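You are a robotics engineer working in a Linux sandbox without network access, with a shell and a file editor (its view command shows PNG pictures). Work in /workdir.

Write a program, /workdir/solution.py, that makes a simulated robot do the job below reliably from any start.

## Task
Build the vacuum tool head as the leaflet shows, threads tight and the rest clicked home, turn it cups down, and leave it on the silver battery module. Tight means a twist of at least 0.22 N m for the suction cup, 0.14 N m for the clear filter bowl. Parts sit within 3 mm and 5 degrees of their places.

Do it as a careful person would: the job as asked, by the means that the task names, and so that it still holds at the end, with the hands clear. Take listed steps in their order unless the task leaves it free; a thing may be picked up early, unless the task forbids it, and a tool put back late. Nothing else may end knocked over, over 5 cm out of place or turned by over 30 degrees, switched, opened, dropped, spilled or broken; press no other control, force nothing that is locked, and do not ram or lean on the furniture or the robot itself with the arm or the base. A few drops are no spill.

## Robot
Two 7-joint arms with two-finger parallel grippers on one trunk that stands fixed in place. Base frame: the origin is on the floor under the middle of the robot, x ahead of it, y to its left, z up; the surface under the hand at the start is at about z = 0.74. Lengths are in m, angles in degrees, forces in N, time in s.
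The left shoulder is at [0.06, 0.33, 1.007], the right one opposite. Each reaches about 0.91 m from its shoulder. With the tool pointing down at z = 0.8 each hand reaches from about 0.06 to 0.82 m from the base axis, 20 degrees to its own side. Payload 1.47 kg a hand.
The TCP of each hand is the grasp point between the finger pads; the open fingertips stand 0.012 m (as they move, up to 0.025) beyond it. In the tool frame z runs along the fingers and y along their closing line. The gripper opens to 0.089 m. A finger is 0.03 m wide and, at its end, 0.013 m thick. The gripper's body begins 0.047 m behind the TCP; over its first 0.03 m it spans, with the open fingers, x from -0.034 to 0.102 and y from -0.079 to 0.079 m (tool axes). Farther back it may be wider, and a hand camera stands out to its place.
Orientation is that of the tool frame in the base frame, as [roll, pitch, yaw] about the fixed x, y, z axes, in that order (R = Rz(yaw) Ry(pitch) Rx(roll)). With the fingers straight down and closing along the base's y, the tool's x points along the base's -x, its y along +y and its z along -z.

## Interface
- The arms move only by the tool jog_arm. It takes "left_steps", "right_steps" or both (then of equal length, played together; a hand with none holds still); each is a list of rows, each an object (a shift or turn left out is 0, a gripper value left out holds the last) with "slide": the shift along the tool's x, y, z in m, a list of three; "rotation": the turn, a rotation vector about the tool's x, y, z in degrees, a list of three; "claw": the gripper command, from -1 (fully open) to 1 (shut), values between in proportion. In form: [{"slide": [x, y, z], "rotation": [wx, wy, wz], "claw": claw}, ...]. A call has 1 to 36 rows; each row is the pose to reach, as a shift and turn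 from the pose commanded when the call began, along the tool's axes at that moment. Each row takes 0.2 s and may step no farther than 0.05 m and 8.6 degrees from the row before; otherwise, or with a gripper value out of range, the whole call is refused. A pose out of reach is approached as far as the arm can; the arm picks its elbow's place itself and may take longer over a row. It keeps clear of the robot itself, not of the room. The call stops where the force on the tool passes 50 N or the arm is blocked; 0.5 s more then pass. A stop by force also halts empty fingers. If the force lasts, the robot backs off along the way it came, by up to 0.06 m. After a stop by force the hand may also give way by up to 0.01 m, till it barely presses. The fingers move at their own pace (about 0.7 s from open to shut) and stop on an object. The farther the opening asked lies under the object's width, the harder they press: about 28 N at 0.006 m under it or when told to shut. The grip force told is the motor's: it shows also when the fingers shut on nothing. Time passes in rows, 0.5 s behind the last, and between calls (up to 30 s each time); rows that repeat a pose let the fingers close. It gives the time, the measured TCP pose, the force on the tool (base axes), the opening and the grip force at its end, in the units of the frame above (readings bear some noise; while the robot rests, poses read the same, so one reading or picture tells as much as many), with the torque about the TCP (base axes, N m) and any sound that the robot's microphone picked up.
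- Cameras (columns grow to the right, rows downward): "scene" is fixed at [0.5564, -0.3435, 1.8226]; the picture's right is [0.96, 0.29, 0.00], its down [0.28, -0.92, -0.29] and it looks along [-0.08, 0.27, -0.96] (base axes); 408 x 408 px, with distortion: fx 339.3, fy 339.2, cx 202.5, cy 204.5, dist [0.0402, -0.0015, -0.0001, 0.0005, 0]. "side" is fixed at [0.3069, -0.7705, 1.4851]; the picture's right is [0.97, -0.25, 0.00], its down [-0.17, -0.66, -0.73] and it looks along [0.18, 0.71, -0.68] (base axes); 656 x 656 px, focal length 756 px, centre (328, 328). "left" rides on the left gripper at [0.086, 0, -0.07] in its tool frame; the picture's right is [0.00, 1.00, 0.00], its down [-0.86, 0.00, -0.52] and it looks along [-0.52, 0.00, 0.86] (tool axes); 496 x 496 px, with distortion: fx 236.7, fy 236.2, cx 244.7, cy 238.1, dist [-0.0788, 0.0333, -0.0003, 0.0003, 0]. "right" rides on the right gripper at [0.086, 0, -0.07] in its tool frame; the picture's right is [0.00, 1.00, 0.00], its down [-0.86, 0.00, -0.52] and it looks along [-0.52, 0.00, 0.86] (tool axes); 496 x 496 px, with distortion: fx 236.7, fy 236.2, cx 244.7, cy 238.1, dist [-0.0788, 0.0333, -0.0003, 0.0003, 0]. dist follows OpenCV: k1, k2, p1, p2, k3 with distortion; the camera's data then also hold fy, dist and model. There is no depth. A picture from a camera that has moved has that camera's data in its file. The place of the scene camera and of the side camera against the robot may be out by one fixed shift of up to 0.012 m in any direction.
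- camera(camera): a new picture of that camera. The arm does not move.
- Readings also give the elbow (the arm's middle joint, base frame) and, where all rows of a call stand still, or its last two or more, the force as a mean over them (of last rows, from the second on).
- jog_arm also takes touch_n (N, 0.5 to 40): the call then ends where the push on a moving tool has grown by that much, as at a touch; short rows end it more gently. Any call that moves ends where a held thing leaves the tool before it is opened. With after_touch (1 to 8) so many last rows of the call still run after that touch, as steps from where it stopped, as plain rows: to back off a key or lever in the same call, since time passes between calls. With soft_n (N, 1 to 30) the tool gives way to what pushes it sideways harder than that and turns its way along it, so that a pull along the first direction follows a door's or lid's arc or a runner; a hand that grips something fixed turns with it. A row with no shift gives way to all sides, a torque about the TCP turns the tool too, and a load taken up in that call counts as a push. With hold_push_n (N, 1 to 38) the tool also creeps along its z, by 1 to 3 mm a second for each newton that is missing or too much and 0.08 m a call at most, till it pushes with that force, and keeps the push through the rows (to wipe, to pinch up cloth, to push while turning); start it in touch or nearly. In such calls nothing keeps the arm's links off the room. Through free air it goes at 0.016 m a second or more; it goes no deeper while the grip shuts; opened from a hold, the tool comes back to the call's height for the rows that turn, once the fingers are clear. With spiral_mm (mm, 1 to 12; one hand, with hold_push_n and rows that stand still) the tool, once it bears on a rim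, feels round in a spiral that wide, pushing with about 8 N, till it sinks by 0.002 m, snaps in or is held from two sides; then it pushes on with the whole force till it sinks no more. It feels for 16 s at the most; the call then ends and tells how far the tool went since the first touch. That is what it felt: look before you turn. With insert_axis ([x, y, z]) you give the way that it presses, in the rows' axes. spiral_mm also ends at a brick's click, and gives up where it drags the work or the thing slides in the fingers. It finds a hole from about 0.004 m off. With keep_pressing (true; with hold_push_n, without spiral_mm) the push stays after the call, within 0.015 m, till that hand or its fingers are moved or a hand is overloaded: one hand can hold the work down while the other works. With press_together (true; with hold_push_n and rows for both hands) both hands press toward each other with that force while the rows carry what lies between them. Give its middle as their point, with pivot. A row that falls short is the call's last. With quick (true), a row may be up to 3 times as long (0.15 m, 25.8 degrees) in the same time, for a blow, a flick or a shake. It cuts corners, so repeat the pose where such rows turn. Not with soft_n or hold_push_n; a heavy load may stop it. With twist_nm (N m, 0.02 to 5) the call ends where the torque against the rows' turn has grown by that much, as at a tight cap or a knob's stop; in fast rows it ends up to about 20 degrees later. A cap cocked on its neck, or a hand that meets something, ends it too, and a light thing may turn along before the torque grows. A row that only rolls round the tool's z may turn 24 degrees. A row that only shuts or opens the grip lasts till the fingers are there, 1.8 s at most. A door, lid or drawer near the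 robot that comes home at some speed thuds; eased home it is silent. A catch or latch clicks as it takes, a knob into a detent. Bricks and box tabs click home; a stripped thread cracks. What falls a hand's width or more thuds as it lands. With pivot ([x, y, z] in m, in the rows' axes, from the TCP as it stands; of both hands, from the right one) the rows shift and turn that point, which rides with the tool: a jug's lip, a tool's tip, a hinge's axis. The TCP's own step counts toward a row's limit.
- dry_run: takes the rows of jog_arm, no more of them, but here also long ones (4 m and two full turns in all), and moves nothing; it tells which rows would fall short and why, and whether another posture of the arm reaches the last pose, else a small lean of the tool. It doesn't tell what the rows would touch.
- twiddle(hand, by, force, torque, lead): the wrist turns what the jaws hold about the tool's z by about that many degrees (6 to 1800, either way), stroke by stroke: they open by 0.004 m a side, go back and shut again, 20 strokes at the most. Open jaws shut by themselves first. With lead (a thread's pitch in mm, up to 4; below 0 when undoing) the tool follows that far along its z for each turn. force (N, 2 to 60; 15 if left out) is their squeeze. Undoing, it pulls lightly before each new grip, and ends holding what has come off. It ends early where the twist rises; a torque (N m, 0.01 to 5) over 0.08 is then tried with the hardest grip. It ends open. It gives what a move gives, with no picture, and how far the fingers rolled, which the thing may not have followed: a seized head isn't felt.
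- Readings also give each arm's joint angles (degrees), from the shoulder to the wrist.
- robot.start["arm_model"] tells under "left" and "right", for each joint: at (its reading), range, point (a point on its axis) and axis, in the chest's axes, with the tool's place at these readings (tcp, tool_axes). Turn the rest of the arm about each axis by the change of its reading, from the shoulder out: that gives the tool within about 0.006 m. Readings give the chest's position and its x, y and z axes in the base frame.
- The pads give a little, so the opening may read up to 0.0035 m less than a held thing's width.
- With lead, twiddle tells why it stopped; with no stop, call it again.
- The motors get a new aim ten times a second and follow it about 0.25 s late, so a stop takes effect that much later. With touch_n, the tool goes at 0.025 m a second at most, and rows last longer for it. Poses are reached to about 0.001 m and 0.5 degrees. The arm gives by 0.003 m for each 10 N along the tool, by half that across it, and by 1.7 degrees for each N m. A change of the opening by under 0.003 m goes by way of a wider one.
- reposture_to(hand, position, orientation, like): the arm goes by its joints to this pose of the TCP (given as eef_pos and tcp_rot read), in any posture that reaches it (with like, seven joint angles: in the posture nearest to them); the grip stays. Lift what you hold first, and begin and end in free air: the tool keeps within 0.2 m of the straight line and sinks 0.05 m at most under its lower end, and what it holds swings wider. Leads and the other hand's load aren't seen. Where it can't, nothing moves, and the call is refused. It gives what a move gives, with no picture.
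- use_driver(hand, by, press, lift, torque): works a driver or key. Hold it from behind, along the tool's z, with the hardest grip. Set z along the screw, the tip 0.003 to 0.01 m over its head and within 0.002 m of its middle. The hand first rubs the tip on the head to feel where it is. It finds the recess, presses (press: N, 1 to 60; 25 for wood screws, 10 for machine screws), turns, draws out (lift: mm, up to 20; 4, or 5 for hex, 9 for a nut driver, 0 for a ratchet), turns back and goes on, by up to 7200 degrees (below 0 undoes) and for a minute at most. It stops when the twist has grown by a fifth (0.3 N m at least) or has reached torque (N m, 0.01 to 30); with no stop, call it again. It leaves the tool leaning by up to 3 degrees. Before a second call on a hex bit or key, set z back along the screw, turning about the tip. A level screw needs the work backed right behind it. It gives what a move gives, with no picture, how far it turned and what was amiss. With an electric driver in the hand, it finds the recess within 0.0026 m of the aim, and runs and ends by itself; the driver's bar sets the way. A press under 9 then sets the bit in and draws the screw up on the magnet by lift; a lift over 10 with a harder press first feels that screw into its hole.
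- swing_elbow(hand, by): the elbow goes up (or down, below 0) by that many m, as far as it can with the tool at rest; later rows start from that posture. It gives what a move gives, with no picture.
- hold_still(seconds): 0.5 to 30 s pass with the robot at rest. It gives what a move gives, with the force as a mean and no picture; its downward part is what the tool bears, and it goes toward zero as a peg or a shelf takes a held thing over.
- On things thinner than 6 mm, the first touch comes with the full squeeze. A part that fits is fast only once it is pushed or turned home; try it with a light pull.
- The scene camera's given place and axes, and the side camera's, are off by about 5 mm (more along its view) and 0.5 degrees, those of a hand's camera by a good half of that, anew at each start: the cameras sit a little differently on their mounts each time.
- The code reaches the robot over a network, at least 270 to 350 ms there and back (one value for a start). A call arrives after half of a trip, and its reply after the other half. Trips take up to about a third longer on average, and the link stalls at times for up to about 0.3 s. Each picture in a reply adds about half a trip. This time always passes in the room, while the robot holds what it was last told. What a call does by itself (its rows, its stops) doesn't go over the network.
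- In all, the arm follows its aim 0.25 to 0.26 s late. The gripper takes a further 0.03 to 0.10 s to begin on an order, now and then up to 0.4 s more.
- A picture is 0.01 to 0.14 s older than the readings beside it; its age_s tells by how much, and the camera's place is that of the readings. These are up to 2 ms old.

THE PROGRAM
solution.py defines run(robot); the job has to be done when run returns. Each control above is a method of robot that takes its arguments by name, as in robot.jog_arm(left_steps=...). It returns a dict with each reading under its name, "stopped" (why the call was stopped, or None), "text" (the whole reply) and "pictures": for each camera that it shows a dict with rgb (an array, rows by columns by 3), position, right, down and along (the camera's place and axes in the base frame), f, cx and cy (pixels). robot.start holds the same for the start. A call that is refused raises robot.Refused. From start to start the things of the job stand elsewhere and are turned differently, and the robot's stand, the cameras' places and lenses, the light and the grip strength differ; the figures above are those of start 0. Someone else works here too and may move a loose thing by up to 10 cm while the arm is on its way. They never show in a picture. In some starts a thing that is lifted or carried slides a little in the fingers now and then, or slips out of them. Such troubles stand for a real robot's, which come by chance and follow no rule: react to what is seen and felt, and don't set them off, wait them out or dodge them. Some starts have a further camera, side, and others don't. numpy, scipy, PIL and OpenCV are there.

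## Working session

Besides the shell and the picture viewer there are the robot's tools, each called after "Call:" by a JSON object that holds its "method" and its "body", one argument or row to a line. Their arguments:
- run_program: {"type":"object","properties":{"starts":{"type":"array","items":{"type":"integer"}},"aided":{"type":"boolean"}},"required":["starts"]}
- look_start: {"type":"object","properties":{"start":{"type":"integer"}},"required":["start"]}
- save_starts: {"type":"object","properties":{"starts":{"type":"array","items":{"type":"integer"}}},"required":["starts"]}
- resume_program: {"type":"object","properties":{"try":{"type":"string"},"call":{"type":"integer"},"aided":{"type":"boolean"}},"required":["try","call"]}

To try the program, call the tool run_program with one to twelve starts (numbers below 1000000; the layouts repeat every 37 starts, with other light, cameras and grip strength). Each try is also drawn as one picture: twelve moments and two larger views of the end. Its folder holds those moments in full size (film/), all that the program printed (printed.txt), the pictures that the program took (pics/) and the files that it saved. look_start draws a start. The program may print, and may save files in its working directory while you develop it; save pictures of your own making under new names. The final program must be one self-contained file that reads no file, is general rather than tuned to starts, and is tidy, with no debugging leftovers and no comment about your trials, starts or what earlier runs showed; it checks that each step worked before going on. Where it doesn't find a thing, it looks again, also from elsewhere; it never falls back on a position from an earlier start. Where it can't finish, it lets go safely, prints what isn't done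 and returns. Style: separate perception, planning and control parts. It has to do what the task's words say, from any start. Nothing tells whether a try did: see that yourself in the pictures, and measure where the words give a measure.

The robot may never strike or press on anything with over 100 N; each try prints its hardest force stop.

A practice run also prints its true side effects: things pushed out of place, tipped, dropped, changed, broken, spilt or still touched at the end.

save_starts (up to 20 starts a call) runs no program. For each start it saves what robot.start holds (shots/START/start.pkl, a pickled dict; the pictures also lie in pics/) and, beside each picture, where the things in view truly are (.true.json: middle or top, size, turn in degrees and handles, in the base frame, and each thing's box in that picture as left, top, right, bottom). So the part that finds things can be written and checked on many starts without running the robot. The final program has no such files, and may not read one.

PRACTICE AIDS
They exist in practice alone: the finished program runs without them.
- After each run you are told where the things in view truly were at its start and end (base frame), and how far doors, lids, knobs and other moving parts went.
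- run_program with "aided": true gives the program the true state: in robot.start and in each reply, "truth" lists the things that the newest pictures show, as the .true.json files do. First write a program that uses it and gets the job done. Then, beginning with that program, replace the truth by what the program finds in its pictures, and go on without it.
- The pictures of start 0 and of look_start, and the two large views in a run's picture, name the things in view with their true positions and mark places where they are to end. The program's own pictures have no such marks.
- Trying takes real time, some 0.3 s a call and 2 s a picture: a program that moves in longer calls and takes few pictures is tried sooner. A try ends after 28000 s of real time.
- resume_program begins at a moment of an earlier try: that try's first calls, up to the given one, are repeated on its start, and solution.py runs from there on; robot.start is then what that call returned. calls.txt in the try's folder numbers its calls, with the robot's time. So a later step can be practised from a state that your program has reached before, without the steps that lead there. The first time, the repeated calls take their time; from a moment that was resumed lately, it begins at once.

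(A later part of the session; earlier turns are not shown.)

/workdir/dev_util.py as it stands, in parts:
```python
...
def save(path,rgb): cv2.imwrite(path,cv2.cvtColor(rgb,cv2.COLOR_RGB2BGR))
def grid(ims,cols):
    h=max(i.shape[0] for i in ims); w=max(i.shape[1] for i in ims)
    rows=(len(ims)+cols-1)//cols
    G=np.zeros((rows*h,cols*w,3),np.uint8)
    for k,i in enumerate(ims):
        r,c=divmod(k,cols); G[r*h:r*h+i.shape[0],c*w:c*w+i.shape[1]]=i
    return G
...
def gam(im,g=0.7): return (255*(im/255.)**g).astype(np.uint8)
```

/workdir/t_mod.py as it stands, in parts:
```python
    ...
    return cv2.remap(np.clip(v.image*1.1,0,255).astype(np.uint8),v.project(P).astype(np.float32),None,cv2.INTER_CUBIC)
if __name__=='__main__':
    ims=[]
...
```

Call:
{"method": "run_program", "body": {
  "starts": [120,121,122,123,124,125,126,127,128,129,131,133]
}}

```text
start 120: the program ran to its end; ended at 1607 s after 759 calls; force stops 0; side effects: none; picture: runs/028_start120/film.png
truly, at the start (base frame, m): silver battery module top [0.61, -0.4, 0.837], turned -90.0 degrees; tool head frame middle [0.55, -0.101, 0.778], turned 71.0 degrees; red spacer middle [0.439, 0.079, 0.76], turned -165.0 degrees; red spacer middle [0.526, 0.151, 0.76], turned -53.0 degrees; red spacer middle [0.5, 0.097, 0.76], turned -100.0 degrees; red spacer middle [0.761, -0.063, 0.76], turned 18.0 degrees; white filter middle [0.625, 0.148, 0.752], turned 144.0 degrees; suction cup middle [0.674, 0.065, 0.758], turned 133.0 degrees; suction cup middle [0.724, 0.202, 0.758], turned -25.0 degrees; suction cup middle [0.746, -0.226, 0.758], turned -78.0 degrees; suction cup middle [0.631, 0.25, 0.758], turned -41.0 degrees; clear filter bowl middle [0.697,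 -0.087, 0.759], turned 94.0 degrees; yellow ejector middle [0.779, 0.0, 0.757], turned -77.0 degrees; black silencer middle [0.828, 0.072, 0.752], turned -160.0 degrees; orange tipped sensor middle [0.658, -0.003, 0.758], turned 154.0 degrees; orange tipped sensor middle [0.689, -0.194, 0.758], turned 56.0 degrees
truly, at the end (base frame, m): silver battery module top [0.61, -0.4, 0.837], turned -90.0 degrees; tool head frame middle [0.611, -0.4, 0.902], turned -90.0 degrees; red spacer middle [0.577, -0.317, 0.893], turned 167.0 degrees; red spacer middle [0.644, -0.482, 0.893], turned 53.0 degrees; red spacer middle [0.645, -0.318, 0.893], turned 105.0 degrees; red spacer middle [0.576, -0.481, 0.893], turned -76.0 degrees; white filter middle [0.611, -0.375, 0.892], turned -129.0 degrees; suction cup middle [0.644, -0.482, 0.855], turned 96.0 degrees; suction cup middle [0.576, -0.482, 0.855], turned -113.0 degrees; suction cup middle [0.645, -0.318, 0.855], turned -86.0 degrees; suction cup middle [0.577, -0.318, 0.855], turned -73.0 degrees; clear filter bowl middle [0.611, -0.374, 0.894], turned 87.0 degrees; yellow ejector middle [0.61, -0.436, 0.895], turned 111.0 degrees; black silencer middle [0.61, -0.436, 0.874], turned 148.0 degrees; orange tipped sensor middle [0.648, -0.409, 0.895], turned -142.0 degrees; orange tipped sensor middle [0.574, -0.409, 0.895], turned -64.0 degrees
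The head is built and stands on the module.

start 121: the program ran to its end; ended at 1593 s after 767 calls; force stops 0; side effects: none; picture: runs/028_start121/film.png
truly, at the start (base frame, m): silver battery module top [0.46, -0.35, 0.837], turned -90.0 degrees; tool head frame middle [0.353, -0.09, 0.778], turned 100.0 degrees; red spacer middle [0.561, 0.103, 0.76], turned -137.0 degrees; red spacer middle [0.678, 0.212, 0.76], turned 137.0 degrees; red spacer middle [0.367, 0.116, 0.76], turned 81.0 degrees; red spacer middle [0.568, -0.032, 0.76], turned 92.0 degrees; white filter middle [0.554, 0.228, 0.752], turned 128.0 degrees; suction cup middle [0.42, 0.179, 0.758], turned -12.0 degrees; suction cup middle [0.625, 0.039, 0.758], turned -137.0 degrees; suction cup middle [0.634, -0.045, 0.758], turned -22.0 degrees; suction cup middle [0.459, 0.333, 0.758], turned 81.0 degrees; clear filter bowl middle [0.316, 0.068, 0.759], turned -67.0 degrees; yellow ejector middle [0.574, 0.166, 0.757], turned -150.0 degrees; black silencer middle [0.49, 0.087, 0.752], turned -27.0 degrees; orange tipped sensor middle [0.613, 0.134, 0.758], turned 177.0 degrees; orange tipped sensor middle [0.59, -0.255, 0.758], turned -112.0 degrees
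truly, at the end (base frame, m): silver battery module top [0.46, -0.35, 0.837], turned -90.0 degrees; tool head frame middle [0.459, -0.349, 0.902], turned -91.0 degrees; red spacer middle [0.491, -0.431, 0.893], turned 140.0 degrees; red spacer middle [0.423, -0.43, 0.893], turned -83.0 degrees; red spacer middle [0.494, -0.268, 0.893], turned -94.0 degrees; red spacer middle [0.427, -0.266, 0.893], turned -83.0 degrees; white filter middle [0.459, -0.324, 0.892], turned -88.0 degrees; suction cup middle [0.495, -0.268, 0.855], turned 60.0 degrees; suction cup middle [0.491, -0.432, 0.855], turned 39.0 degrees; suction cup middle [0.427, -0.267, 0.855], turned -69.0 degrees; suction cup middle [0.423, -0.43, 0.855], turned -145.0 degrees; clear filter bowl middle [0.46, -0.323, 0.894], turned -71.0 degrees; yellow ejector middle [0.458, -0.385, 0.895], turned 134.0 degrees; black silencer middle [0.458, -0.385, 0.874], turned 63.0 degrees; orange tipped sensor middle [0.496, -0.359, 0.895], turned -137.0 degrees; orange tipped sensor middle [0.422, -0.357, 0.895], turned 84.0 degrees
Trying again, as the left hand shut to 0 mm instead of 18.
The head is built and stands on the module.

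start 122: the program ran to its end; ended at 1697 s after 800 calls; force stops 0; side effects: none; picture: runs/028_start122/film.png
truly, at the start (base frame, m): silver battery module top [0.56, -0.3, 0.837], turned -90.0 degrees; tool head frame middle [0.489, 0.037, 0.778], turned -93.0 degrees; red spacer middle [0.454, 0.221, 0.76], turned -99.0 degrees; red spacer middle [0.622, 0.052, 0.76], turned 126.0 degrees; red spacer middle [0.665, 0.139, 0.76], turned -16.0 degrees; red spacer middle [0.658, -0.001, 0.76], turned -96.0 degrees; white filter middle [0.405, 0.152, 0.752], turned -110.0 degrees; suction cup middle [0.483, 0.346, 0.758], turned -31.0 degrees; suction cup middle [0.585, 0.333, 0.758], turned 26.0 degrees; suction cup middle [0.628, -0.056, 0.758], turned -78.0 degrees; suction cup middle [0.517, 0.223, 0.758], turned 87.0 degrees; clear filter bowl middle [0.619, 0.161, 0.759], turned -100.0 degrees; yellow ejector middle [0.493, 0.287, 0.757], turned 100.0 degrees; black silencer middle [0.715, -0.089, 0.752], turned 113.0 degrees; orange tipped sensor middle [0.575, -0.019, 0.758], turned -122.0 degrees; orange tipped sensor middle [0.672, 0.275, 0.758], turned 88.0 degrees
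truly, at the end (base frame, m): silver battery module top [0.56, -0.3, 0.837], turned -90.0 degrees; tool head frame middle [0.56, -0.298, 0.902], turned 90.0 degrees; red spacer middle [0.595, -0.38, 0.893], turned 103.0 degrees; red spacer middle [0.527, -0.381, 0.893], turned -129.0 degrees; red spacer middle [0.525, -0.216, 0.893], turned 78.0 degrees; red spacer middle [0.594, -0.215, 0.893], turned 103.0 degrees; white filter middle [0.56, -0.325, 0.892], turned 68.0 degrees; suction cup middle [0.594, -0.216, 0.855], turned -43.0 degrees; suction cup middle [0.526, -0.216, 0.855], turned -121.0 degrees; suction cup middle [0.526, -0.38, 0.855], turned -55.0 degrees; suction cup middle [0.594, -0.38, 0.855], turned 146.0 degrees; clear filter bowl middle [0.56, -0.324, 0.894], turned -45.0 degrees; yellow ejector middle [0.56, -0.262, 0.895], turned -142.0 degrees; black silencer middle [0.56, -0.262, 0.874], turned 44.0 degrees; orange tipped sensor middle [0.523, -0.289, 0.895], turned 130.0 degrees; orange tipped sensor middle [0.597, -0.289, 0.895], turned -86.0 degrees
Trying again, as the black silencer sits askew in the fingers.
Trying again, as the black silencer sits askew in the fingers.
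The head is built and stands on the module.

start 123: the program ran to its end; ended at 1788 s after 800 calls; force stops 0; side effects: none; picture: runs/028_start123/film.png
truly, at the start (base frame, m): silver battery module top [0.56, -0.25, 0.837], turned -90.0 degrees; tool head frame middle [0.469, 0.034, 0.778], turned -88.0 degrees; red spacer middle [0.462, 0.328, 0.76], turned 27.0 degrees; red spacer middle [0.583, 0.085, 0.76], turned -133.0 degrees; red spacer middle [0.426, 0.399, 0.76], turned 70.0 degrees; red spacer middle [0.526, 0.212, 0.76], turned -116.0 degrees; white filter middle [0.788, 0.263, 0.752], turned -26.0 degrees; suction cup middle [0.621, 0.256, 0.758], turned 113.0 degrees; suction cup middle [0.388, 0.183, 0.758], turned 158.0 degrees; suction cup middle [0.645, 0.151, 0.758], turned -4.0 degrees; suction cup middle [0.715, 0.211, 0.758], turned 81.0 degrees; clear filter bowl middle [0.516, 0.3, 0.759], turned 53.0 degrees; yellow ejector middle [0.731, -0.081, 0.757], turned 19.0 degrees; black silencer middle [0.553, 0.127, 0.752], turned 74.0 degrees; orange tipped sensor middle [0.577, -0.047, 0.758], turned -78.0 degrees; orange tipped sensor middle [0.577, 0.016, 0.758], turned -132.0 degrees
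truly, at the end (base frame, m): silver battery module top [0.56, -0.25, 0.837], turned -90.0 degrees; tool head frame middle [0.551, -0.013, 0.85], turned 87.0 degrees; red spacer middle [0.522, 0.052, 0.798], turned 39.0 degrees; red spacer middle [0.512, -0.084, 0.887], turned 138.0 degrees; red spacer middle [0.589, 0.048, 0.798], turned -27.0 degrees; red spacer middle [0.58, -0.089, 0.887], turned 131.0 degrees; white filter middle [0.549, -0.04, 0.855], turned 46.0 degrees; suction cup middle [0.579, -0.11, 0.856], turned 155.0 degrees; suction cup middle [0.588, 0.027, 0.766], turned 95.0 degrees; suction cup middle [0.511, -0.105, 0.856], turned -122.0 degrees; suction cup middle [0.52, 0.032, 0.766], turned -164.0 degrees; clear filter bowl middle [0.549, -0.04, 0.857], turned -179.0 degrees; yellow ejector middle [0.553, 0.013, 0.825], turned -50.0 degrees; black silencer middle [0.552, 0.002, 0.807], turned -35.0 degrees; orange tipped sensor middle [0.588, -0.012, 0.839], turned 155.0 degrees; orange tipped sensor middle [0.514, -0.008, 0.839], turned 141.0 degrees
Trying again, as the right hand did not get there: stopped in row 9 (right hand): the held thing left the tool; the commanded pose is now the measured one.
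Trying again, as the frame is not to be seen.
Trying again, as the frame is not to be seen.
Trying again, as the frame is not to be seen.
Trying again, as the frame is not to be seen.
Giving up, as the frame is not to be seen.
Not done: stand the head on the module.

start 124: the program ran to its end; ended at 1455 s after 699 calls; force stops 0; side effects: none; picture: runs/028_start124/film.png
truly, at the start (base frame, m): silver battery module top [0.46, -0.3, 0.837], turned -90.0 degrees; tool head frame middle [0.386, -0.004, 0.778], turned 100.0 degrees; red spacer middle [0.647, 0.196, 0.76], turned 120.0 degrees; red spacer middle [0.349, 0.283, 0.76], turned -10.0 degrees; red spacer middle [0.565, 0.084, 0.76], turned -18.0 degrees; red spacer middle [0.364, 0.33, 0.76], turned -79.0 degrees; white filter middle [0.447, 0.219, 0.752], turned 111.0 degrees; suction cup middle [0.527, 0.283, 0.758], turned 131.0 degrees; suction cup middle [0.39, 0.187, 0.758], turned 48.0 degrees; suction cup middle [0.667, 0.04, 0.758], turned -173.0 degrees; suction cup middle [0.514, 0.062, 0.758], turned 93.0 degrees; clear filter bowl middle [0.611, 0.387, 0.759], turned 95.0 degrees; yellow ejector middle [0.468, 0.147, 0.757], turned 72.0 degrees; black silencer middle [0.517, 0.114, 0.752], turned 145.0 degrees; orange tipped sensor middle [0.575, -0.04, 0.758], turned -162.0 degrees; orange tipped sensor middle [0.307, 0.148, 0.758], turned -19.0 degrees
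truly, at the end (base frame, m): silver battery module top [0.46, -0.3, 0.837], turned -90.0 degrees; tool head frame middle [0.459, -0.298, 0.902], turned -90.0 degrees; red spacer middle [0.426, -0.381, 0.893], turned -87.0 degrees; red spacer middle [0.493, -0.38, 0.893], turned 74.0 degrees; red spacer middle [0.424, -0.217, 0.893], turned 74.0 degrees; red spacer middle [0.493, -0.216, 0.893], turned 165.0 degrees; white filter middle [0.459, -0.273, 0.892], turned -87.0 degrees; suction cup middle [0.425, -0.38, 0.855], turned 153.0 degrees; suction cup middle [0.493, -0.216, 0.855], turned -150.0 degrees; suction cup middle [0.493, -0.38, 0.855], turned 49.0 degrees; suction cup middle [0.425, -0.216, 0.855], turned 173.0 degrees; clear filter bowl middle [0.459, -0.272, 0.894], turned 170.0 degrees; yellow ejector middle [0.459, -0.334, 0.895], turned -107.0 degrees; black silencer middle [0.459, -0.334, 0.874], turned -160.0 degrees; orange tipped sensor middle [0.422, -0.308, 0.895], turned 134.0 degrees; orange tipped sensor middle [0.496, -0.307, 0.895], turned 33.0 degrees
The head is built and stands on the module.

start 125: the program ran to its end; ended at 1601 s after 748 calls; force stops 0; side effects: none; picture: runs/028_start125/film.png
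truly, at the start (base frame, m): silver battery module top [0.56, -0.35, 0.837], turned -90.0 degrees; tool head frame middle [0.466, -0.076, 0.778], turned 102.0 degrees; red spacer middle [0.479, 0.368, 0.76], turned 28.0 degrees; red spacer middle [0.579, 0.202, 0.76], turned -148.0 degrees; red spacer middle [0.437, 0.203, 0.76], turned 7.0 degrees; red spacer middle [0.75, 0.299, 0.76], turned 123.0 degrees; white filter middle [0.571, -0.114, 0.752], turned 65.0 degrees; suction cup middle [0.707, -0.138, 0.758], turned -136.0 degrees; suction cup middle [0.488, 0.18, 0.758], turned 92.0 degrees; suction cup middle [0.731, 0.238, 0.758], turned -64.0 degrees; suction cup middle [0.673, 0.002, 0.758], turned 161.0 degrees; clear filter bowl middle [0.474, 0.066, 0.759], turned -174.0 degrees; yellow ejector middle [0.744, 0.06, 0.757], turned -25.0 degrees; black silencer middle [0.565, -0.076, 0.752], turned -20.0 degrees; orange tipped sensor middle [0.696, 0.058, 0.758], turned 146.0 degrees; orange tipped sensor middle [0.416, 0.073, 0.758], turned 67.0 degrees
truly, at the end (base frame, m): silver battery module top [0.56, -0.35, 0.837], turned -90.0 degrees; tool head frame middle [0.56, -0.35, 0.902], turned -90.0 degrees; red spacer middle [0.593, -0.432, 0.893], turned 54.0 degrees; red spacer middle [0.527, -0.268, 0.893], turned -163.0 degrees; red spacer middle [0.594, -0.269, 0.893], turned 30.0 degrees; red spacer middle [0.526, -0.432, 0.893], turned -83.0 degrees; white filter middle [0.56, -0.325, 0.892], turned -17.0 degrees; suction cup middle [0.594, -0.432, 0.855], turned -7.0 degrees; suction cup middle [0.595, -0.268, 0.855], turned -163.0 degrees; suction cup middle [0.526, -0.432, 0.855], turned -23.0 degrees; suction cup middle [0.527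, -0.268, 0.855], turned 100.0 degrees; clear filter bowl middle [0.56, -0.324, 0.894], turned 47.0 degrees; yellow ejector middle [0.56, -0.386, 0.895], turned -4.0 degrees; black silencer middle [0.56, -0.386, 0.874], turned 21.0 degrees; orange tipped sensor middle [0.523, -0.359, 0.895], turned -161.0 degrees; orange tipped sensor middle [0.597, -0.359, 0.895], turned -29.0 degrees
Trying again, as the clear filter bowl is not where it was.
The head is built and stands on the module.

start 126: the program ran to its end; ended at 1795 s after 825 calls; force stops 0; side effects: none; picture: runs/028_start126/film.png
truly, at the start (base frame, m): silver battery module top [0.51, -0.3, 0.837], turned -90.0 degrees; tool head frame middle [0.404, -0.009, 0.778], turned 75.0 degrees; red spacer middle [0.662, 0.007, 0.76], turned -74.0 degrees; red spacer middle [0.599, 0.132, 0.76], turned -42.0 degrees; red spacer middle [0.348, 0.255, 0.76], turned -116.0 degrees; red spacer middle [0.395, 0.214, 0.76], turned 163.0 degrees; white filter middle [0.564, 0.196, 0.752], turned 148.0 degrees; suction cup middle [0.598, -0.09, 0.758], turned -111.0 degrees; suction cup middle [0.595, 0.333, 0.758], turned 84.0 degrees; suction cup middle [0.469, 0.402, 0.758], turned 119.0 degrees; suction cup middle [0.384, 0.15, 0.758], turned 176.0 degrees; clear filter bowl middle [0.748, -0.016, 0.759], turned -33.0 degrees; yellow ejector middle [0.562, 0.006, 0.757], turned -128.0 degrees; black silencer middle [0.433, 0.143, 0.752], turned 127.0 degrees; orange tipped sensor middle [0.544, -0.036, 0.758], turned -68.0 degrees; orange tipped sensor middle [0.574, 0.277, 0.758], turned 2.0 degrees
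truly, at the end (base frame, m): tool head frame middle [0.51, -0.298, 0.902], turned -90.0 degrees; red spacer middle [0.476, -0.216, 0.893], turned 75.0 degrees; red spacer middle [0.544, -0.38, 0.893], turned 18.0 degrees; red spacer middle [0.477, -0.379, 0.893], turned 125.0 degrees; red spacer middle [0.543, -0.216, 0.893], turned -148.0 degrees; white filter middle [0.51, -0.272, 0.892], turned -129.0 degrees; suction cup middle [0.477, -0.38, 0.855], turned 81.0 degrees; suction cup middle [0.545, -0.379, 0.855], turned -166.0 degrees; suction cup middle [0.476, -0.216, 0.855], turned 170.0 degrees; suction cup middle [0.544, -0.215, 0.855], turned 58.0 degrees; clear filter bowl middle [0.51, -0.272, 0.894], turned -90.0 degrees; yellow ejector middle [0.511, -0.334, 0.895], turned 59.0 degrees; black silencer middle [0.511, -0.334, 0.874], turned -130.0 degrees; orange tipped sensor middle [0.547, -0.306, 0.895], turned 75.0 degrees; orange tipped sensor middle [0.473, -0.307, 0.895], turned -9.0 degrees; silver battery module middle [0.51, -0.3, 0.794], turned -90.0 degrees
Trying again, as the left hand shut to 0 mm instead of 40.
The head is built and stands on the module.

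start 127: the program ran to its end; ended at 1614 s after 770 calls; force stops 0; side effects: none; picture: runs/028_start127/film.png
truly, at the start (base frame, m): silver battery module top [0.56, -0.2, 0.837], turned -90.0 degrees; tool head frame middle [0.421, 0.072, 0.778], turned -88.0 degrees; red spacer middle [0.65, 0.277, 0.76], turned 48.0 degrees; red spacer middle [0.475, 0.211, 0.76], turned 173.0 degrees; red spacer middle [0.586, 0.147, 0.76], turned -92.0 degrees; red spacer middle [0.506, 0.258, 0.76], turned -26.0 degrees; white filter middle [0.548, -0.018, 0.752], turned 1.0 degrees; suction cup middle [0.549, 0.078, 0.758], turned 68.0 degrees; suction cup middle [0.622, 0.4, 0.758], turned -136.0 degrees; suction cup middle [0.686, 0.171, 0.758], turned 39.0 degrees; suction cup middle [0.58, 0.221, 0.758], turned 51.0 degrees; clear filter bowl middle [0.672, 0.089, 0.759], turned 115.0 degrees; yellow ejector middle [0.622, 0.044, 0.757], turned 108.0 degrees; black silencer middle [0.75, 0.266, 0.752], turned 151.0 degrees; orange tipped sensor middle [0.65, 0.227, 0.758], turned 114.0 degrees; orange tipped sensor middle [0.555, 0.284, 0.758], turned 16.0 degrees
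truly, at the end (base frame, m): silver battery module top [0.56, -0.2, 0.837], turned -90.0 degrees; tool head frame middle [0.559, -0.199, 0.902], turned 90.0 degrees; red spacer middle [0.593, -0.117, 0.893], turned -11.0 degrees; red spacer middle [0.525, -0.117, 0.893], turned -161.0 degrees; red spacer middle [0.524, -0.281, 0.893], turned 104.0 degrees; red spacer middle [0.593, -0.282, 0.893], turned 46.0 degrees; white filter middle [0.559, -0.226, 0.892], turned 51.0 degrees; suction cup middle [0.525, -0.281, 0.855], turned -175.0 degrees; suction cup middle [0.593, -0.117, 0.855], turned 57.0 degrees; suction cup middle [0.525, -0.117, 0.855], turned -134.0 degrees; suction cup middle [0.593, -0.281, 0.855], turned -170.0 degrees; clear filter bowl middle [0.559, -0.225, 0.894], turned 108.0 degrees; yellow ejector middle [0.559, -0.163, 0.895], turned -114.0 degrees; black silencer middle [0.559, -0.163, 0.874], turned -85.0 degrees; orange tipped sensor middle [0.596, -0.19, 0.895], turned -119.0 degrees; orange tipped sensor middle [0.522, -0.19, 0.895], turned 22.0 degrees
Trying again, as the yellow ejector is not where it was.
The head is built and stands on the module.

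start 128: the program ran to its end; ended at 1720 s after 800 calls; force stops 0; side effects: none; picture: runs/028_start128/film.png
truly, at the start (base frame, m): silver battery module top [0.61, -0.4, 0.837], turned -90.0 degrees; tool head frame middle [0.52, -0.109, 0.778], turned -100.0 degrees; red spacer middle [0.679, 0.182, 0.76], turned -11.0 degrees; red spacer middle [0.64, -0.018, 0.76], turned 75.0 degrees; red spacer middle [0.557, 0.115, 0.76], turned 161.0 degrees; red spacer middle [0.708, 0.0, 0.76], turned 38.0 degrees; white filter middle [0.479, 0.18, 0.752], turned -57.0 degrees; suction cup middle [0.746, 0.221, 0.758], turned -146.0 degrees; suction cup middle [0.834, 0.084, 0.758], turned -138.0 degrees; suction cup middle [0.678, -0.138, 0.758], turned 77.0 degrees; suction cup middle [0.752, -0.087, 0.758], turned 74.0 degrees; clear filter bowl middle [0.563, 0.164, 0.759], turned 16.0 degrees; yellow ejector middle [0.698, 0.13, 0.757], turned 143.0 degrees; black silencer middle [0.444, 0.038, 0.752], turned 37.0 degrees; orange tipped sensor middle [0.631, 0.131, 0.758], turned -2.0 degrees; orange tipped sensor middle [0.551, 0.035, 0.758], turned 18.0 degrees
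truly, at the end (base frame, m): silver battery module top [0.61, -0.4, 0.837], turned -90.0 degrees; tool head frame middle [0.609, -0.4, 0.902], turned 89.0 degrees; red spacer middle [0.576, -0.317, 0.893], turned 78.0 degrees; red spacer middle [0.575, -0.482, 0.893], turned -79.0 degrees; red spacer middle [0.643, -0.482, 0.893], turned -159.0 degrees; red spacer middle [0.645, -0.318, 0.893], turned -2.0 degrees; white filter middle [0.609, -0.427, 0.892], turned 87.0 degrees; suction cup middle [0.643, -0.482, 0.855], turned 52.0 degrees; suction cup middle [0.644, -0.318, 0.855], turned 81.0 degrees; suction cup middle [0.575, -0.482, 0.855], turned 135.0 degrees; suction cup middle [0.576, -0.318, 0.855], turned 119.0 degrees; clear filter bowl middle [0.609, -0.426, 0.894], turned 161.0 degrees; yellow ejector middle [0.61, -0.364, 0.895], turned -166.0 degrees; black silencer middle [0.61, -0.364, 0.874], turned -23.0 degrees; orange tipped sensor middle [0.646, -0.391, 0.895], turned -4.0 degrees; orange tipped sensor middle [0.572, -0.391, 0.895], turned 9.0 degrees
Trying again, as the right hand did not get there: stopped in row 9 (right hand): the held thing left the tool; the commanded pose is now the measured one.
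Trying again, as the black silencer is not where it was.
The head is built and stands on the module.

start 129: the program ran to its end; ended at 1554 s after 737 calls; force stops 0; side effects: none; picture: runs/028_start129/film.png
truly, at the start (base frame, m): silver battery module top [0.56, -0.4, 0.837], turned -90.0 degrees; tool head frame middle [0.444, -0.097, 0.778], turned 80.0 degrees; red spacer middle [0.54, -0.166, 0.76], turned 43.0 degrees; red spacer middle [0.588, 0.055, 0.76], turned 135.0 degrees; red spacer middle [0.404, 0.147, 0.76], turned -159.0 degrees; red spacer middle [0.581, 0.224, 0.76], turned -52.0 degrees; white filter middle [0.514, 0.227, 0.752], turned 11.0 degrees; suction cup middle [0.727, 0.215, 0.758], turned 71.0 degrees; suction cup middle [0.769, 0.046, 0.758], turned -30.0 degrees; suction cup middle [0.667, 0.038, 0.758], turned -86.0 degrees; suction cup middle [0.761, -0.072, 0.758], turned -37.0 degrees; clear filter bowl middle [0.659, -0.105, 0.759], turned 85.0 degrees; yellow ejector middle [0.626, 0.133, 0.757], turned -80.0 degrees; black silencer middle [0.547, 0.008, 0.752], turned -19.0 degrees; orange tipped sensor middle [0.539, -0.057, 0.758], turned -11.0 degrees; orange tipped sensor middle [0.634, -0.18, 0.758], turned 10.0 degrees
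truly, at the end (base frame, m): silver battery module top [0.56, -0.4, 0.837], turned -90.0 degrees; tool head frame middle [0.559, -0.4, 0.902], turned -90.0 degrees; red spacer middle [0.594, -0.318, 0.893], turned -70.0 degrees; red spacer middle [0.526, -0.318, 0.893], turned -144.0 degrees; red spacer middle [0.592, -0.482, 0.893], turned 167.0 degrees; red spacer middle [0.525, -0.481, 0.893], turned 66.0 degrees; white filter middle [0.56, -0.375, 0.892], turned -12.0 degrees; suction cup middle [0.526, -0.318, 0.855], turned -150.0 degrees; suction cup middle [0.593, -0.482, 0.855], turned -78.0 degrees; suction cup middle [0.594, -0.318, 0.855], turned -32.0 degrees; suction cup middle [0.525, -0.482, 0.855], turned -61.0 degrees; clear filter bowl middle [0.56, -0.374, 0.894], turned 94.0 degrees; yellow ejector middle [0.559, -0.436, 0.895], turned 63.0 degrees; black silencer middle [0.559, -0.436, 0.874], turned 59.0 degrees; orange tipped sensor middle [0.596, -0.409, 0.895], turned 34.0 degrees; orange tipped sensor middle [0.522, -0.409, 0.895], turned -43.0 degrees
The head is built and stands on the module.

start 131: the program ran to its end; ended at 1656 s after 757 calls; force stops 0; side effects: none; picture: runs/028_start131/film.png
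truly, at the start (base frame, m): silver battery module top [0.61, -0.25, 0.837], turned -90.0 degrees; tool head frame middle [0.599, 0.051, 0.778], turned -1.0 degrees; red spacer middle [0.491, 0.214, 0.76], turned 4.0 degrees; red spacer middle [0.674, 0.367, 0.76], turned 7.0 degrees; red spacer middle [0.467, 0.298, 0.76], turned -17.0 degrees; red spacer middle [0.774, 0.417, 0.76], turned -172.0 degrees; white filter middle [0.528, 0.362, 0.752], turned -75.0 degrees; suction cup middle [0.754, 0.071, 0.758], turned 162.0 degrees; suction cup middle [0.669, 0.159, 0.758], turned 142.0 degrees; suction cup middle [0.726, 0.241, 0.758], turned -6.0 degrees; suction cup middle [0.595, 0.402, 0.758], turned -68.0 degrees; clear filter bowl middle [0.614, 0.275, 0.759], turned 65.0 degrees; yellow ejector middle [0.795, -0.067, 0.757], turned 158.0 degrees; black silencer middle [0.739, 0.348, 0.752], turned 77.0 degrees; orange tipped sensor middle [0.74, -0.102, 0.758], turned 52.0 degrees; orange tipped sensor middle [0.807, 0.009, 0.758], turned -85.0 degrees
truly, at the end (base frame, m): silver battery module top [0.61, -0.25, 0.837], turned -90.0 degrees; tool head frame middle [0.611, -0.25, 0.902], turned 91.0 degrees; red spacer middle [0.578, -0.333, 0.893], turned 107.0 degrees; red spacer middle [0.576, -0.169, 0.893], turned 114.0 degrees; red spacer middle [0.647, -0.331, 0.893], turned 131.0 degrees; red spacer middle [0.644, -0.168, 0.893], turned -78.0 degrees; white filter middle [0.612, -0.277, 0.892], turned -164.0 degrees; suction cup middle [0.644, -0.168, 0.855], turned 157.0 degrees; suction cup middle [0.579, -0.333, 0.855], turned 166.0 degrees; suction cup middle [0.647, -0.332, 0.855], turned -16.0 degrees; suction cup middle [0.576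, -0.169, 0.855], turned 60.0 degrees; clear filter bowl middle [0.612, -0.276, 0.894], turned -96.0 degrees; yellow ejector middle [0.611, -0.214, 0.895], turned -22.0 degrees; black silencer middle [0.611, -0.214, 0.874], turned 43.0 degrees; orange tipped sensor middle [0.648, -0.241, 0.895], turned 0.0 degrees; orange tipped sensor middle [0.574, -0.242, 0.895], turned -126.0 degrees
The head is built and stands on the module.

start 133: the program ran to its end; ended at 1425 s after 680 calls; force stops 0; side effects: none; picture: runs/028_start133/film.png
truly, at the start (base frame, m): silver battery module top [0.51, -0.3, 0.837], turned -90.0 degrees; tool head frame middle [0.421, 0.012, 0.778], turned 80.0 degrees; red spacer middle [0.452, 0.322, 0.76], turned 72.0 degrees; red spacer middle [0.346, 0.178, 0.76], turned -171.0 degrees; red spacer middle [0.482, 0.264, 0.76], turned 106.0 degrees; red spacer middle [0.71, -0.109, 0.76], turned -146.0 degrees; white filter middle [0.432, 0.205, 0.752], turned -66.0 degrees; suction cup middle [0.572, 0.162, 0.758], turned -48.0 degrees; suction cup middle [0.59, 0.092, 0.758], turned 99.0 degrees; suction cup middle [0.562, 0.388, 0.758], turned 87.0 degrees; suction cup middle [0.578, 0.291, 0.758], turned -66.0 degrees; clear filter bowl middle [0.71, 0.135, 0.759], turned 107.0 degrees; yellow ejector middle [0.659, 0.277, 0.757], turned -7.0 degrees; black silencer middle [0.598, 0.026, 0.752], turned -126.0 degrees; orange tipped sensor middle [0.548, 0.0, 0.758], turned -30.0 degrees; orange tipped sensor middle [0.599, -0.092, 0.758], turned -68.0 degrees
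truly, at the end (base frame, m): silver battery module top [0.51, -0.3, 0.837], turned -90.0 degrees; tool head frame middle [0.51, -0.3, 0.902], turned -89.0 degrees; red spacer middle [0.545, -0.381, 0.893], turned -74.0 degrees; red spacer middle [0.544, -0.217, 0.893], turned 178.0 degrees; red spacer middle [0.476, -0.217, 0.893], turned -75.0 degrees; red spacer middle [0.477, -0.381, 0.893], turned 92.0 degrees; white filter middle [0.51, -0.274, 0.892], turned 74.0 degrees; suction cup middle [0.545, -0.381, 0.855], turned -85.0 degrees; suction cup middle [0.543, -0.217, 0.855], turned 132.0 degrees; suction cup middle [0.475, -0.218, 0.855], turned -175.0 degrees; suction cup middle [0.477, -0.382, 0.855], turned -49.0 degrees; clear filter bowl middle [0.51, -0.274, 0.894], turned 91.0 degrees; yellow ejector middle [0.511, -0.336, 0.895], turned -3.0 degrees; black silencer middle [0.511, -0.336, 0.874], turned 121.0 degrees; orange tipped sensor middle [0.548, -0.308, 0.895], turned 42.0 degrees; orange tipped sensor middle [0.474, -0.309, 0.895], turned 21.0 degrees
The head is built and stands on the module.
```

View /workdir/runs/028_start123/film.png

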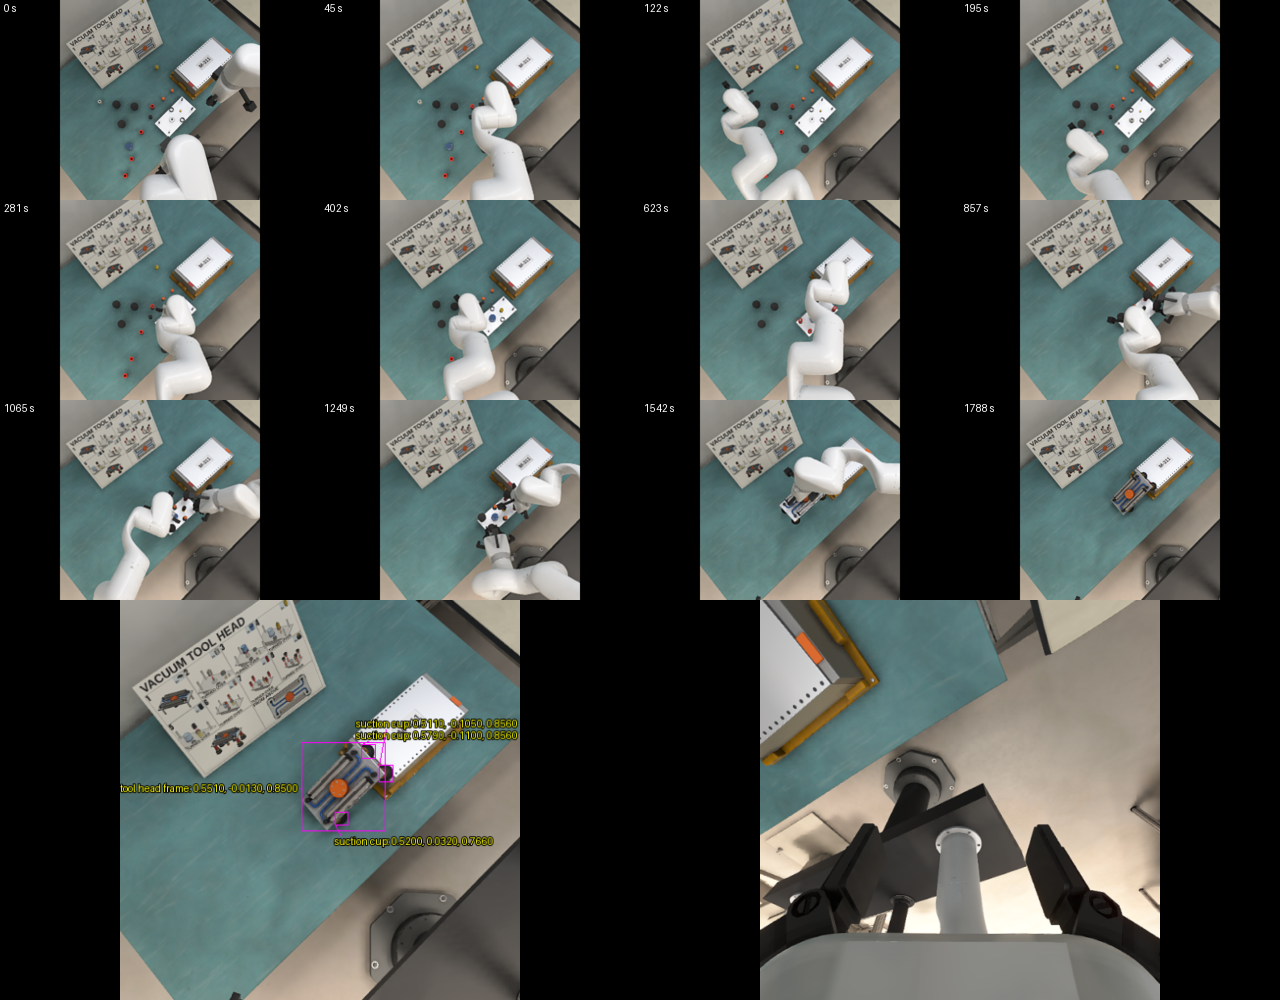

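```bash
cd /workdir; ls runs/028_start122 runs/028_start122/pics | head -30; ls runs/028_start122/pics | wc -l; sed -n 1,3p runs/028_start122/calls.txt; grep -n camera runs/028_start122/calls.txt | sed -n 18,60p | tr '\n' ';' | cut -c1-1500
```

```text
runs/028_start122:
calls.txt
film
film.png
pics
printed.txt
solution.py

runs/028_start122/pics:
000_left.json
000_left.png
000_right.json
000_right.png
000_scene.json
000_scene.png
000_side.json
000_side.png
011_right.json
011_right.png
015_right.json
015_right.png
019_left.json
019_left.png
021_left.json
021_left.png
024_left.json
024_left.png
027_left.json
027_left.png
029_left.json
198
1 4.1 s jog_arm
2 5.3 s jog_arm
3 9.2 s reposture_to
84:84 192.4 s camera;118:118 276.0 s camera;123:123 287.5 s camera;130:130 301.2 s camera;139:139 318.3 s camera;143:143 326.8 s camera;157:157 358.7 s camera;164:164 372.2 s camera;174:174 394.6 s camera;176:176 398.1 s camera;178:178 402.8 s camera;181:181 409.8 s camera;183:183 413.8 s camera;185:185 418.4 s camera;188:188 424.7 s camera;190:190 429.0 s camera;192:192 433.1 s camera;197:197 451.3 s camera;204:204 463.0 s camera;214:214 483.2 s camera;216:216 487.2 s camera;219:219 495.3 s camera;222:222 499.3 s camera;224:224 502.4 s camera;226:226 507.2 s camera;228:228 511.5 s camera;231:231 516.7 s camera;235:235 535.5 s camera;242:242 547.3 s camera;251:251 562.7 s camera;255:255 570.2 s camera;262:262 583.3 s camera;269:269 595.5 s camera;273:273 604.0 s camera;280:280 616.7 s camera;287:287 628.9 s camera;291:291 636.6 s camera;298:298 648.1 s camera;306:306 664.9 s camera;310:310 672.4 s camera;317:317 683.6 s camera;325:325 700.4 s camera;329:329 707.8 s camera;
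```

```bash
cd /workdir && cat > t_png.py <<'EOF'
import sys,glob
from dev_util import *
# usage: RUN START n1 n2 ... [full]
full='full' in sys.argv; ims=[]
for n in [a for a in sys.argv[3:] if a.isdigit()]:
    f=glob.glob('runs/%03d_start%s/pics/%03d_*.png'%(int(sys.argv[1]),sys.argv[2],int(n)))[0]
    im=cv2.imread(f)[...,::-1]
    im=im.copy() if full else cv2.resize(im[150:350,145:345],None,fx=2,fy=2,interpolation=cv2.INTER_CUBIC)
    im=gam(im,0.8); cv2.putText(im,n,(5,20),0,.7,(255,255,0),2); ims.append(im)
save('v/a.png',grid(ims,min(3 if full else 4,len(ims))))
EOF
python t_png.py 28 122 157 164 197 204 235 242 251; cat runs/028_start122/pics/164_*.json
```

```text
Traceback (most recent call last):
  File "/workdir/t_png.py", line 6, in <module>
    f=glob.glob('runs/%03d_start%s/pics/%03d_*.png'%(int(sys.argv[1]),sys.argv[2],int(n)))[0]
      ~~~~~~~~~~~~~~~~~~~~~~~~~~~~~~~~~~~~~~~~~~~~~~~~~~~~~~~~~~~~~~~~~~~~~~~~~~~~~~~~~~~~^^^
IndexError: list index out of range
cat: 'runs/028_start122/pics/164_*.json': No such file or directory
```

View /workdir/v/a.png

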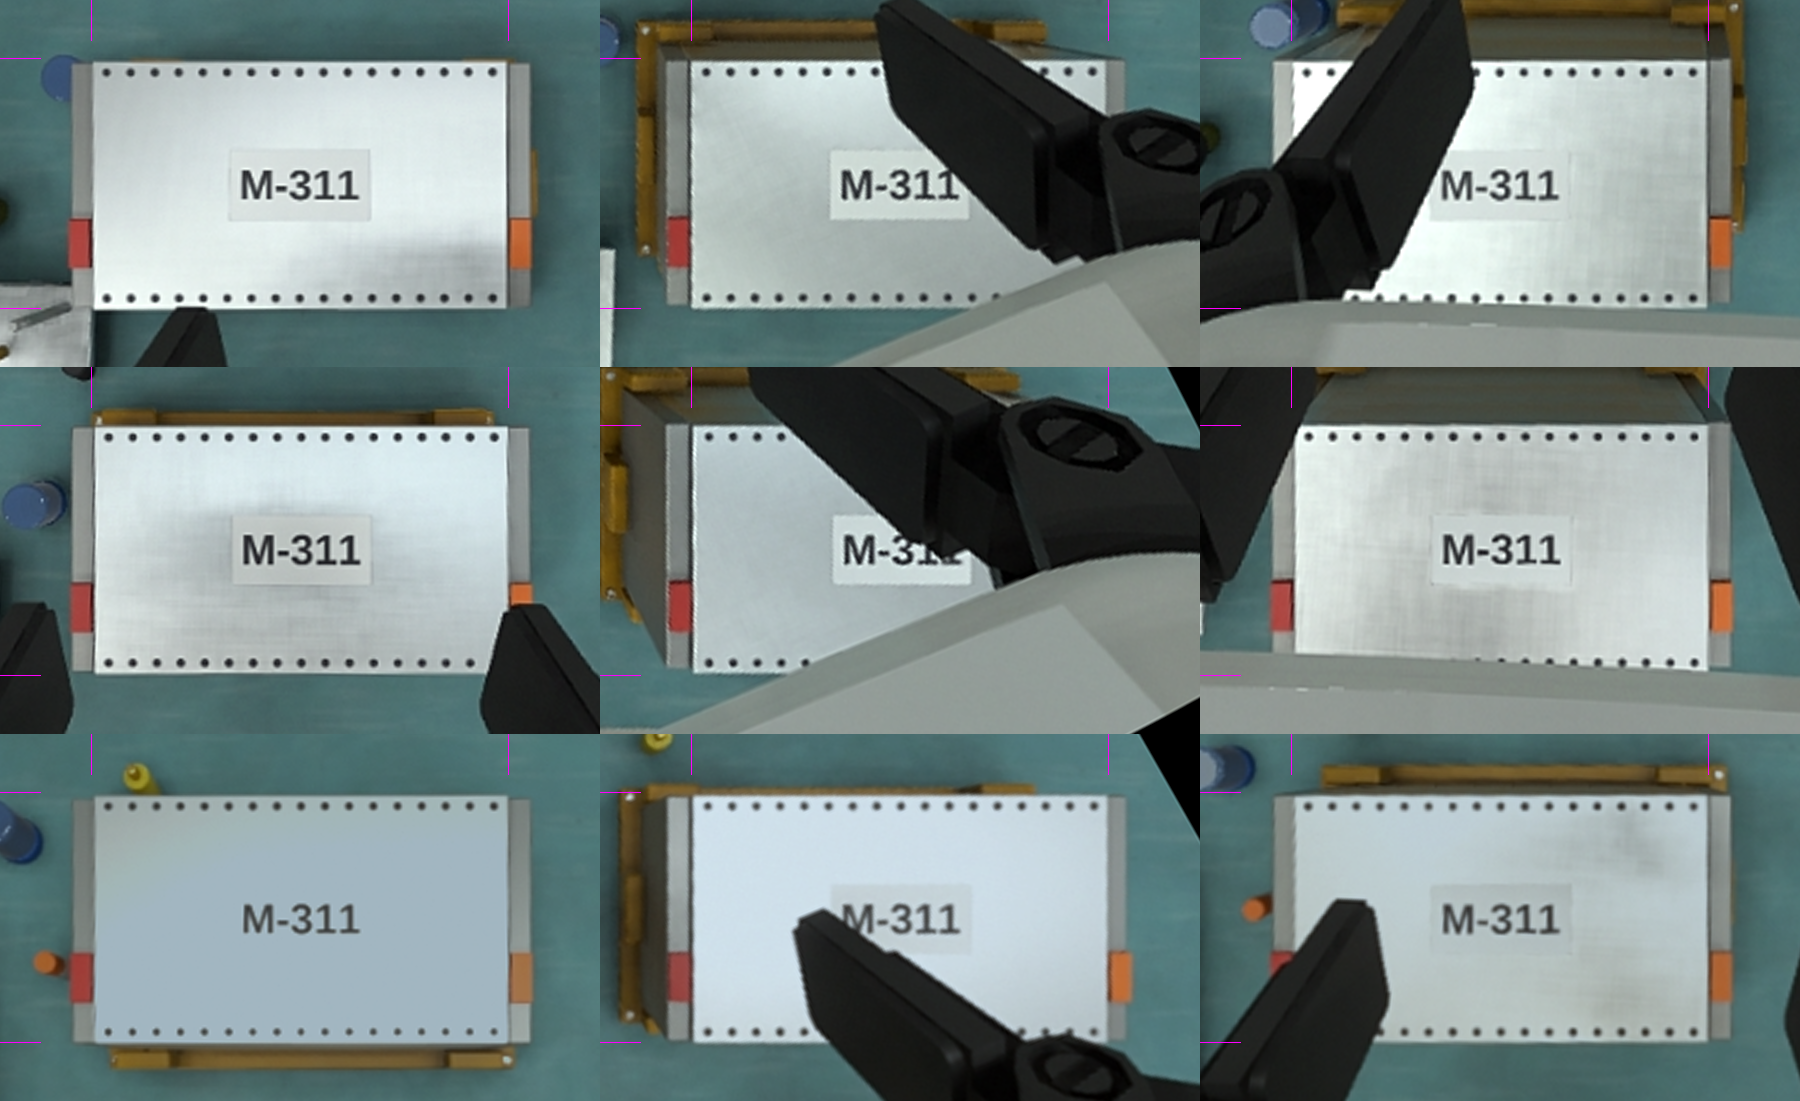

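```bash
cd /workdir && ls runs/028_start122/pics/*.png | sed 's/.*\///' | sed -n 5,60p | tr '\n' ' '; cat > t_png.py <<'EOF'
import sys,glob
from dev_util import *
# usage: RUN START n1 n2 ... [full]   (call numbers as in calls.txt)
def picfiles(run,st):
    d='runs/%03d_start%s'%(run,st)
    calls=[int(l.split()[0]) for l in open(d+'/calls.txt') if 'camera' in l]
    fs=sorted((f for f in glob.glob(d+'/pics/*.png') if '/000_' not in f),key=lambda f:int(f.split('/')[-1].split('_')[0]))
    return dict(zip(calls,fs))
if __name__=='__main__':
  full='full' in sys.argv; ims=[]; F=picfiles(int(sys.argv[1]),sys.argv[2])
  for n in [a for a in sys.argv[3:] if a.isdigit()]:
    im=cv2.imread(F[int(n)])[...,::-1]
    im=im.copy() if full else cv2.resize(im[150:350,145:345],None,fx=2,fy=2,interpolation=cv2.INTER_CUBIC)
    im=gam(im,0.8); cv2.putText(im,n,(5,20),0,.7,(255,255,0),2); ims.append(im)
  save('v/a.png',grid(ims,min(3 if full else 4,len(ims))))
EOF
python t_png.py 28 122 157 164 197 204 235 242 251; cat runs/028_start122/pics/011_right.json
```

```text
011_right.png 015_right.png 019_left.png 021_left.png 024_left.png 027_left.png 029_left.png 032_left.png 039_right.png 043_right.png 045_right.png 051_right.png 059_right.png 068_right.png 077_left.png 086_left.png 101_left.png 106_left.png 146_left.png 152_left.png 160_left.png 170_left.png 174_left.png 190_left.png 198_left.png 209_right.png 211_right.png 213_right.png 216_left.png 218_left.png 221_left.png 224_left.png 226_left.png 228_left.png 234_left.png 241_left.png 252_right.png 254_right.png 258_left.png 261_left.png 263_left.png 265_left.png 267_left.png 270_left.png 275_left.png 282_left.png 292_left.png 296_left.png 303_left.png 311_left.png 315_left.png 322_left.png 330_left.png 334_left.png 341_left.png 350_left.png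 {"position": [0.5191, -0.3319, 1.1477], "right": [-0.0004, -1.0, -0.0058], "down": [-0.9944, -0.0002, 0.1051], "along": [-0.105, 0.0058, -0.9944], "f": 236.7, "cx": 244.7, "cy": 238.1, "fy": 236.2, "dist": [-0.0788, 0.0333, -0.0003, 0.0003, 0], "model": "radial", "age_s": 0.089}
```

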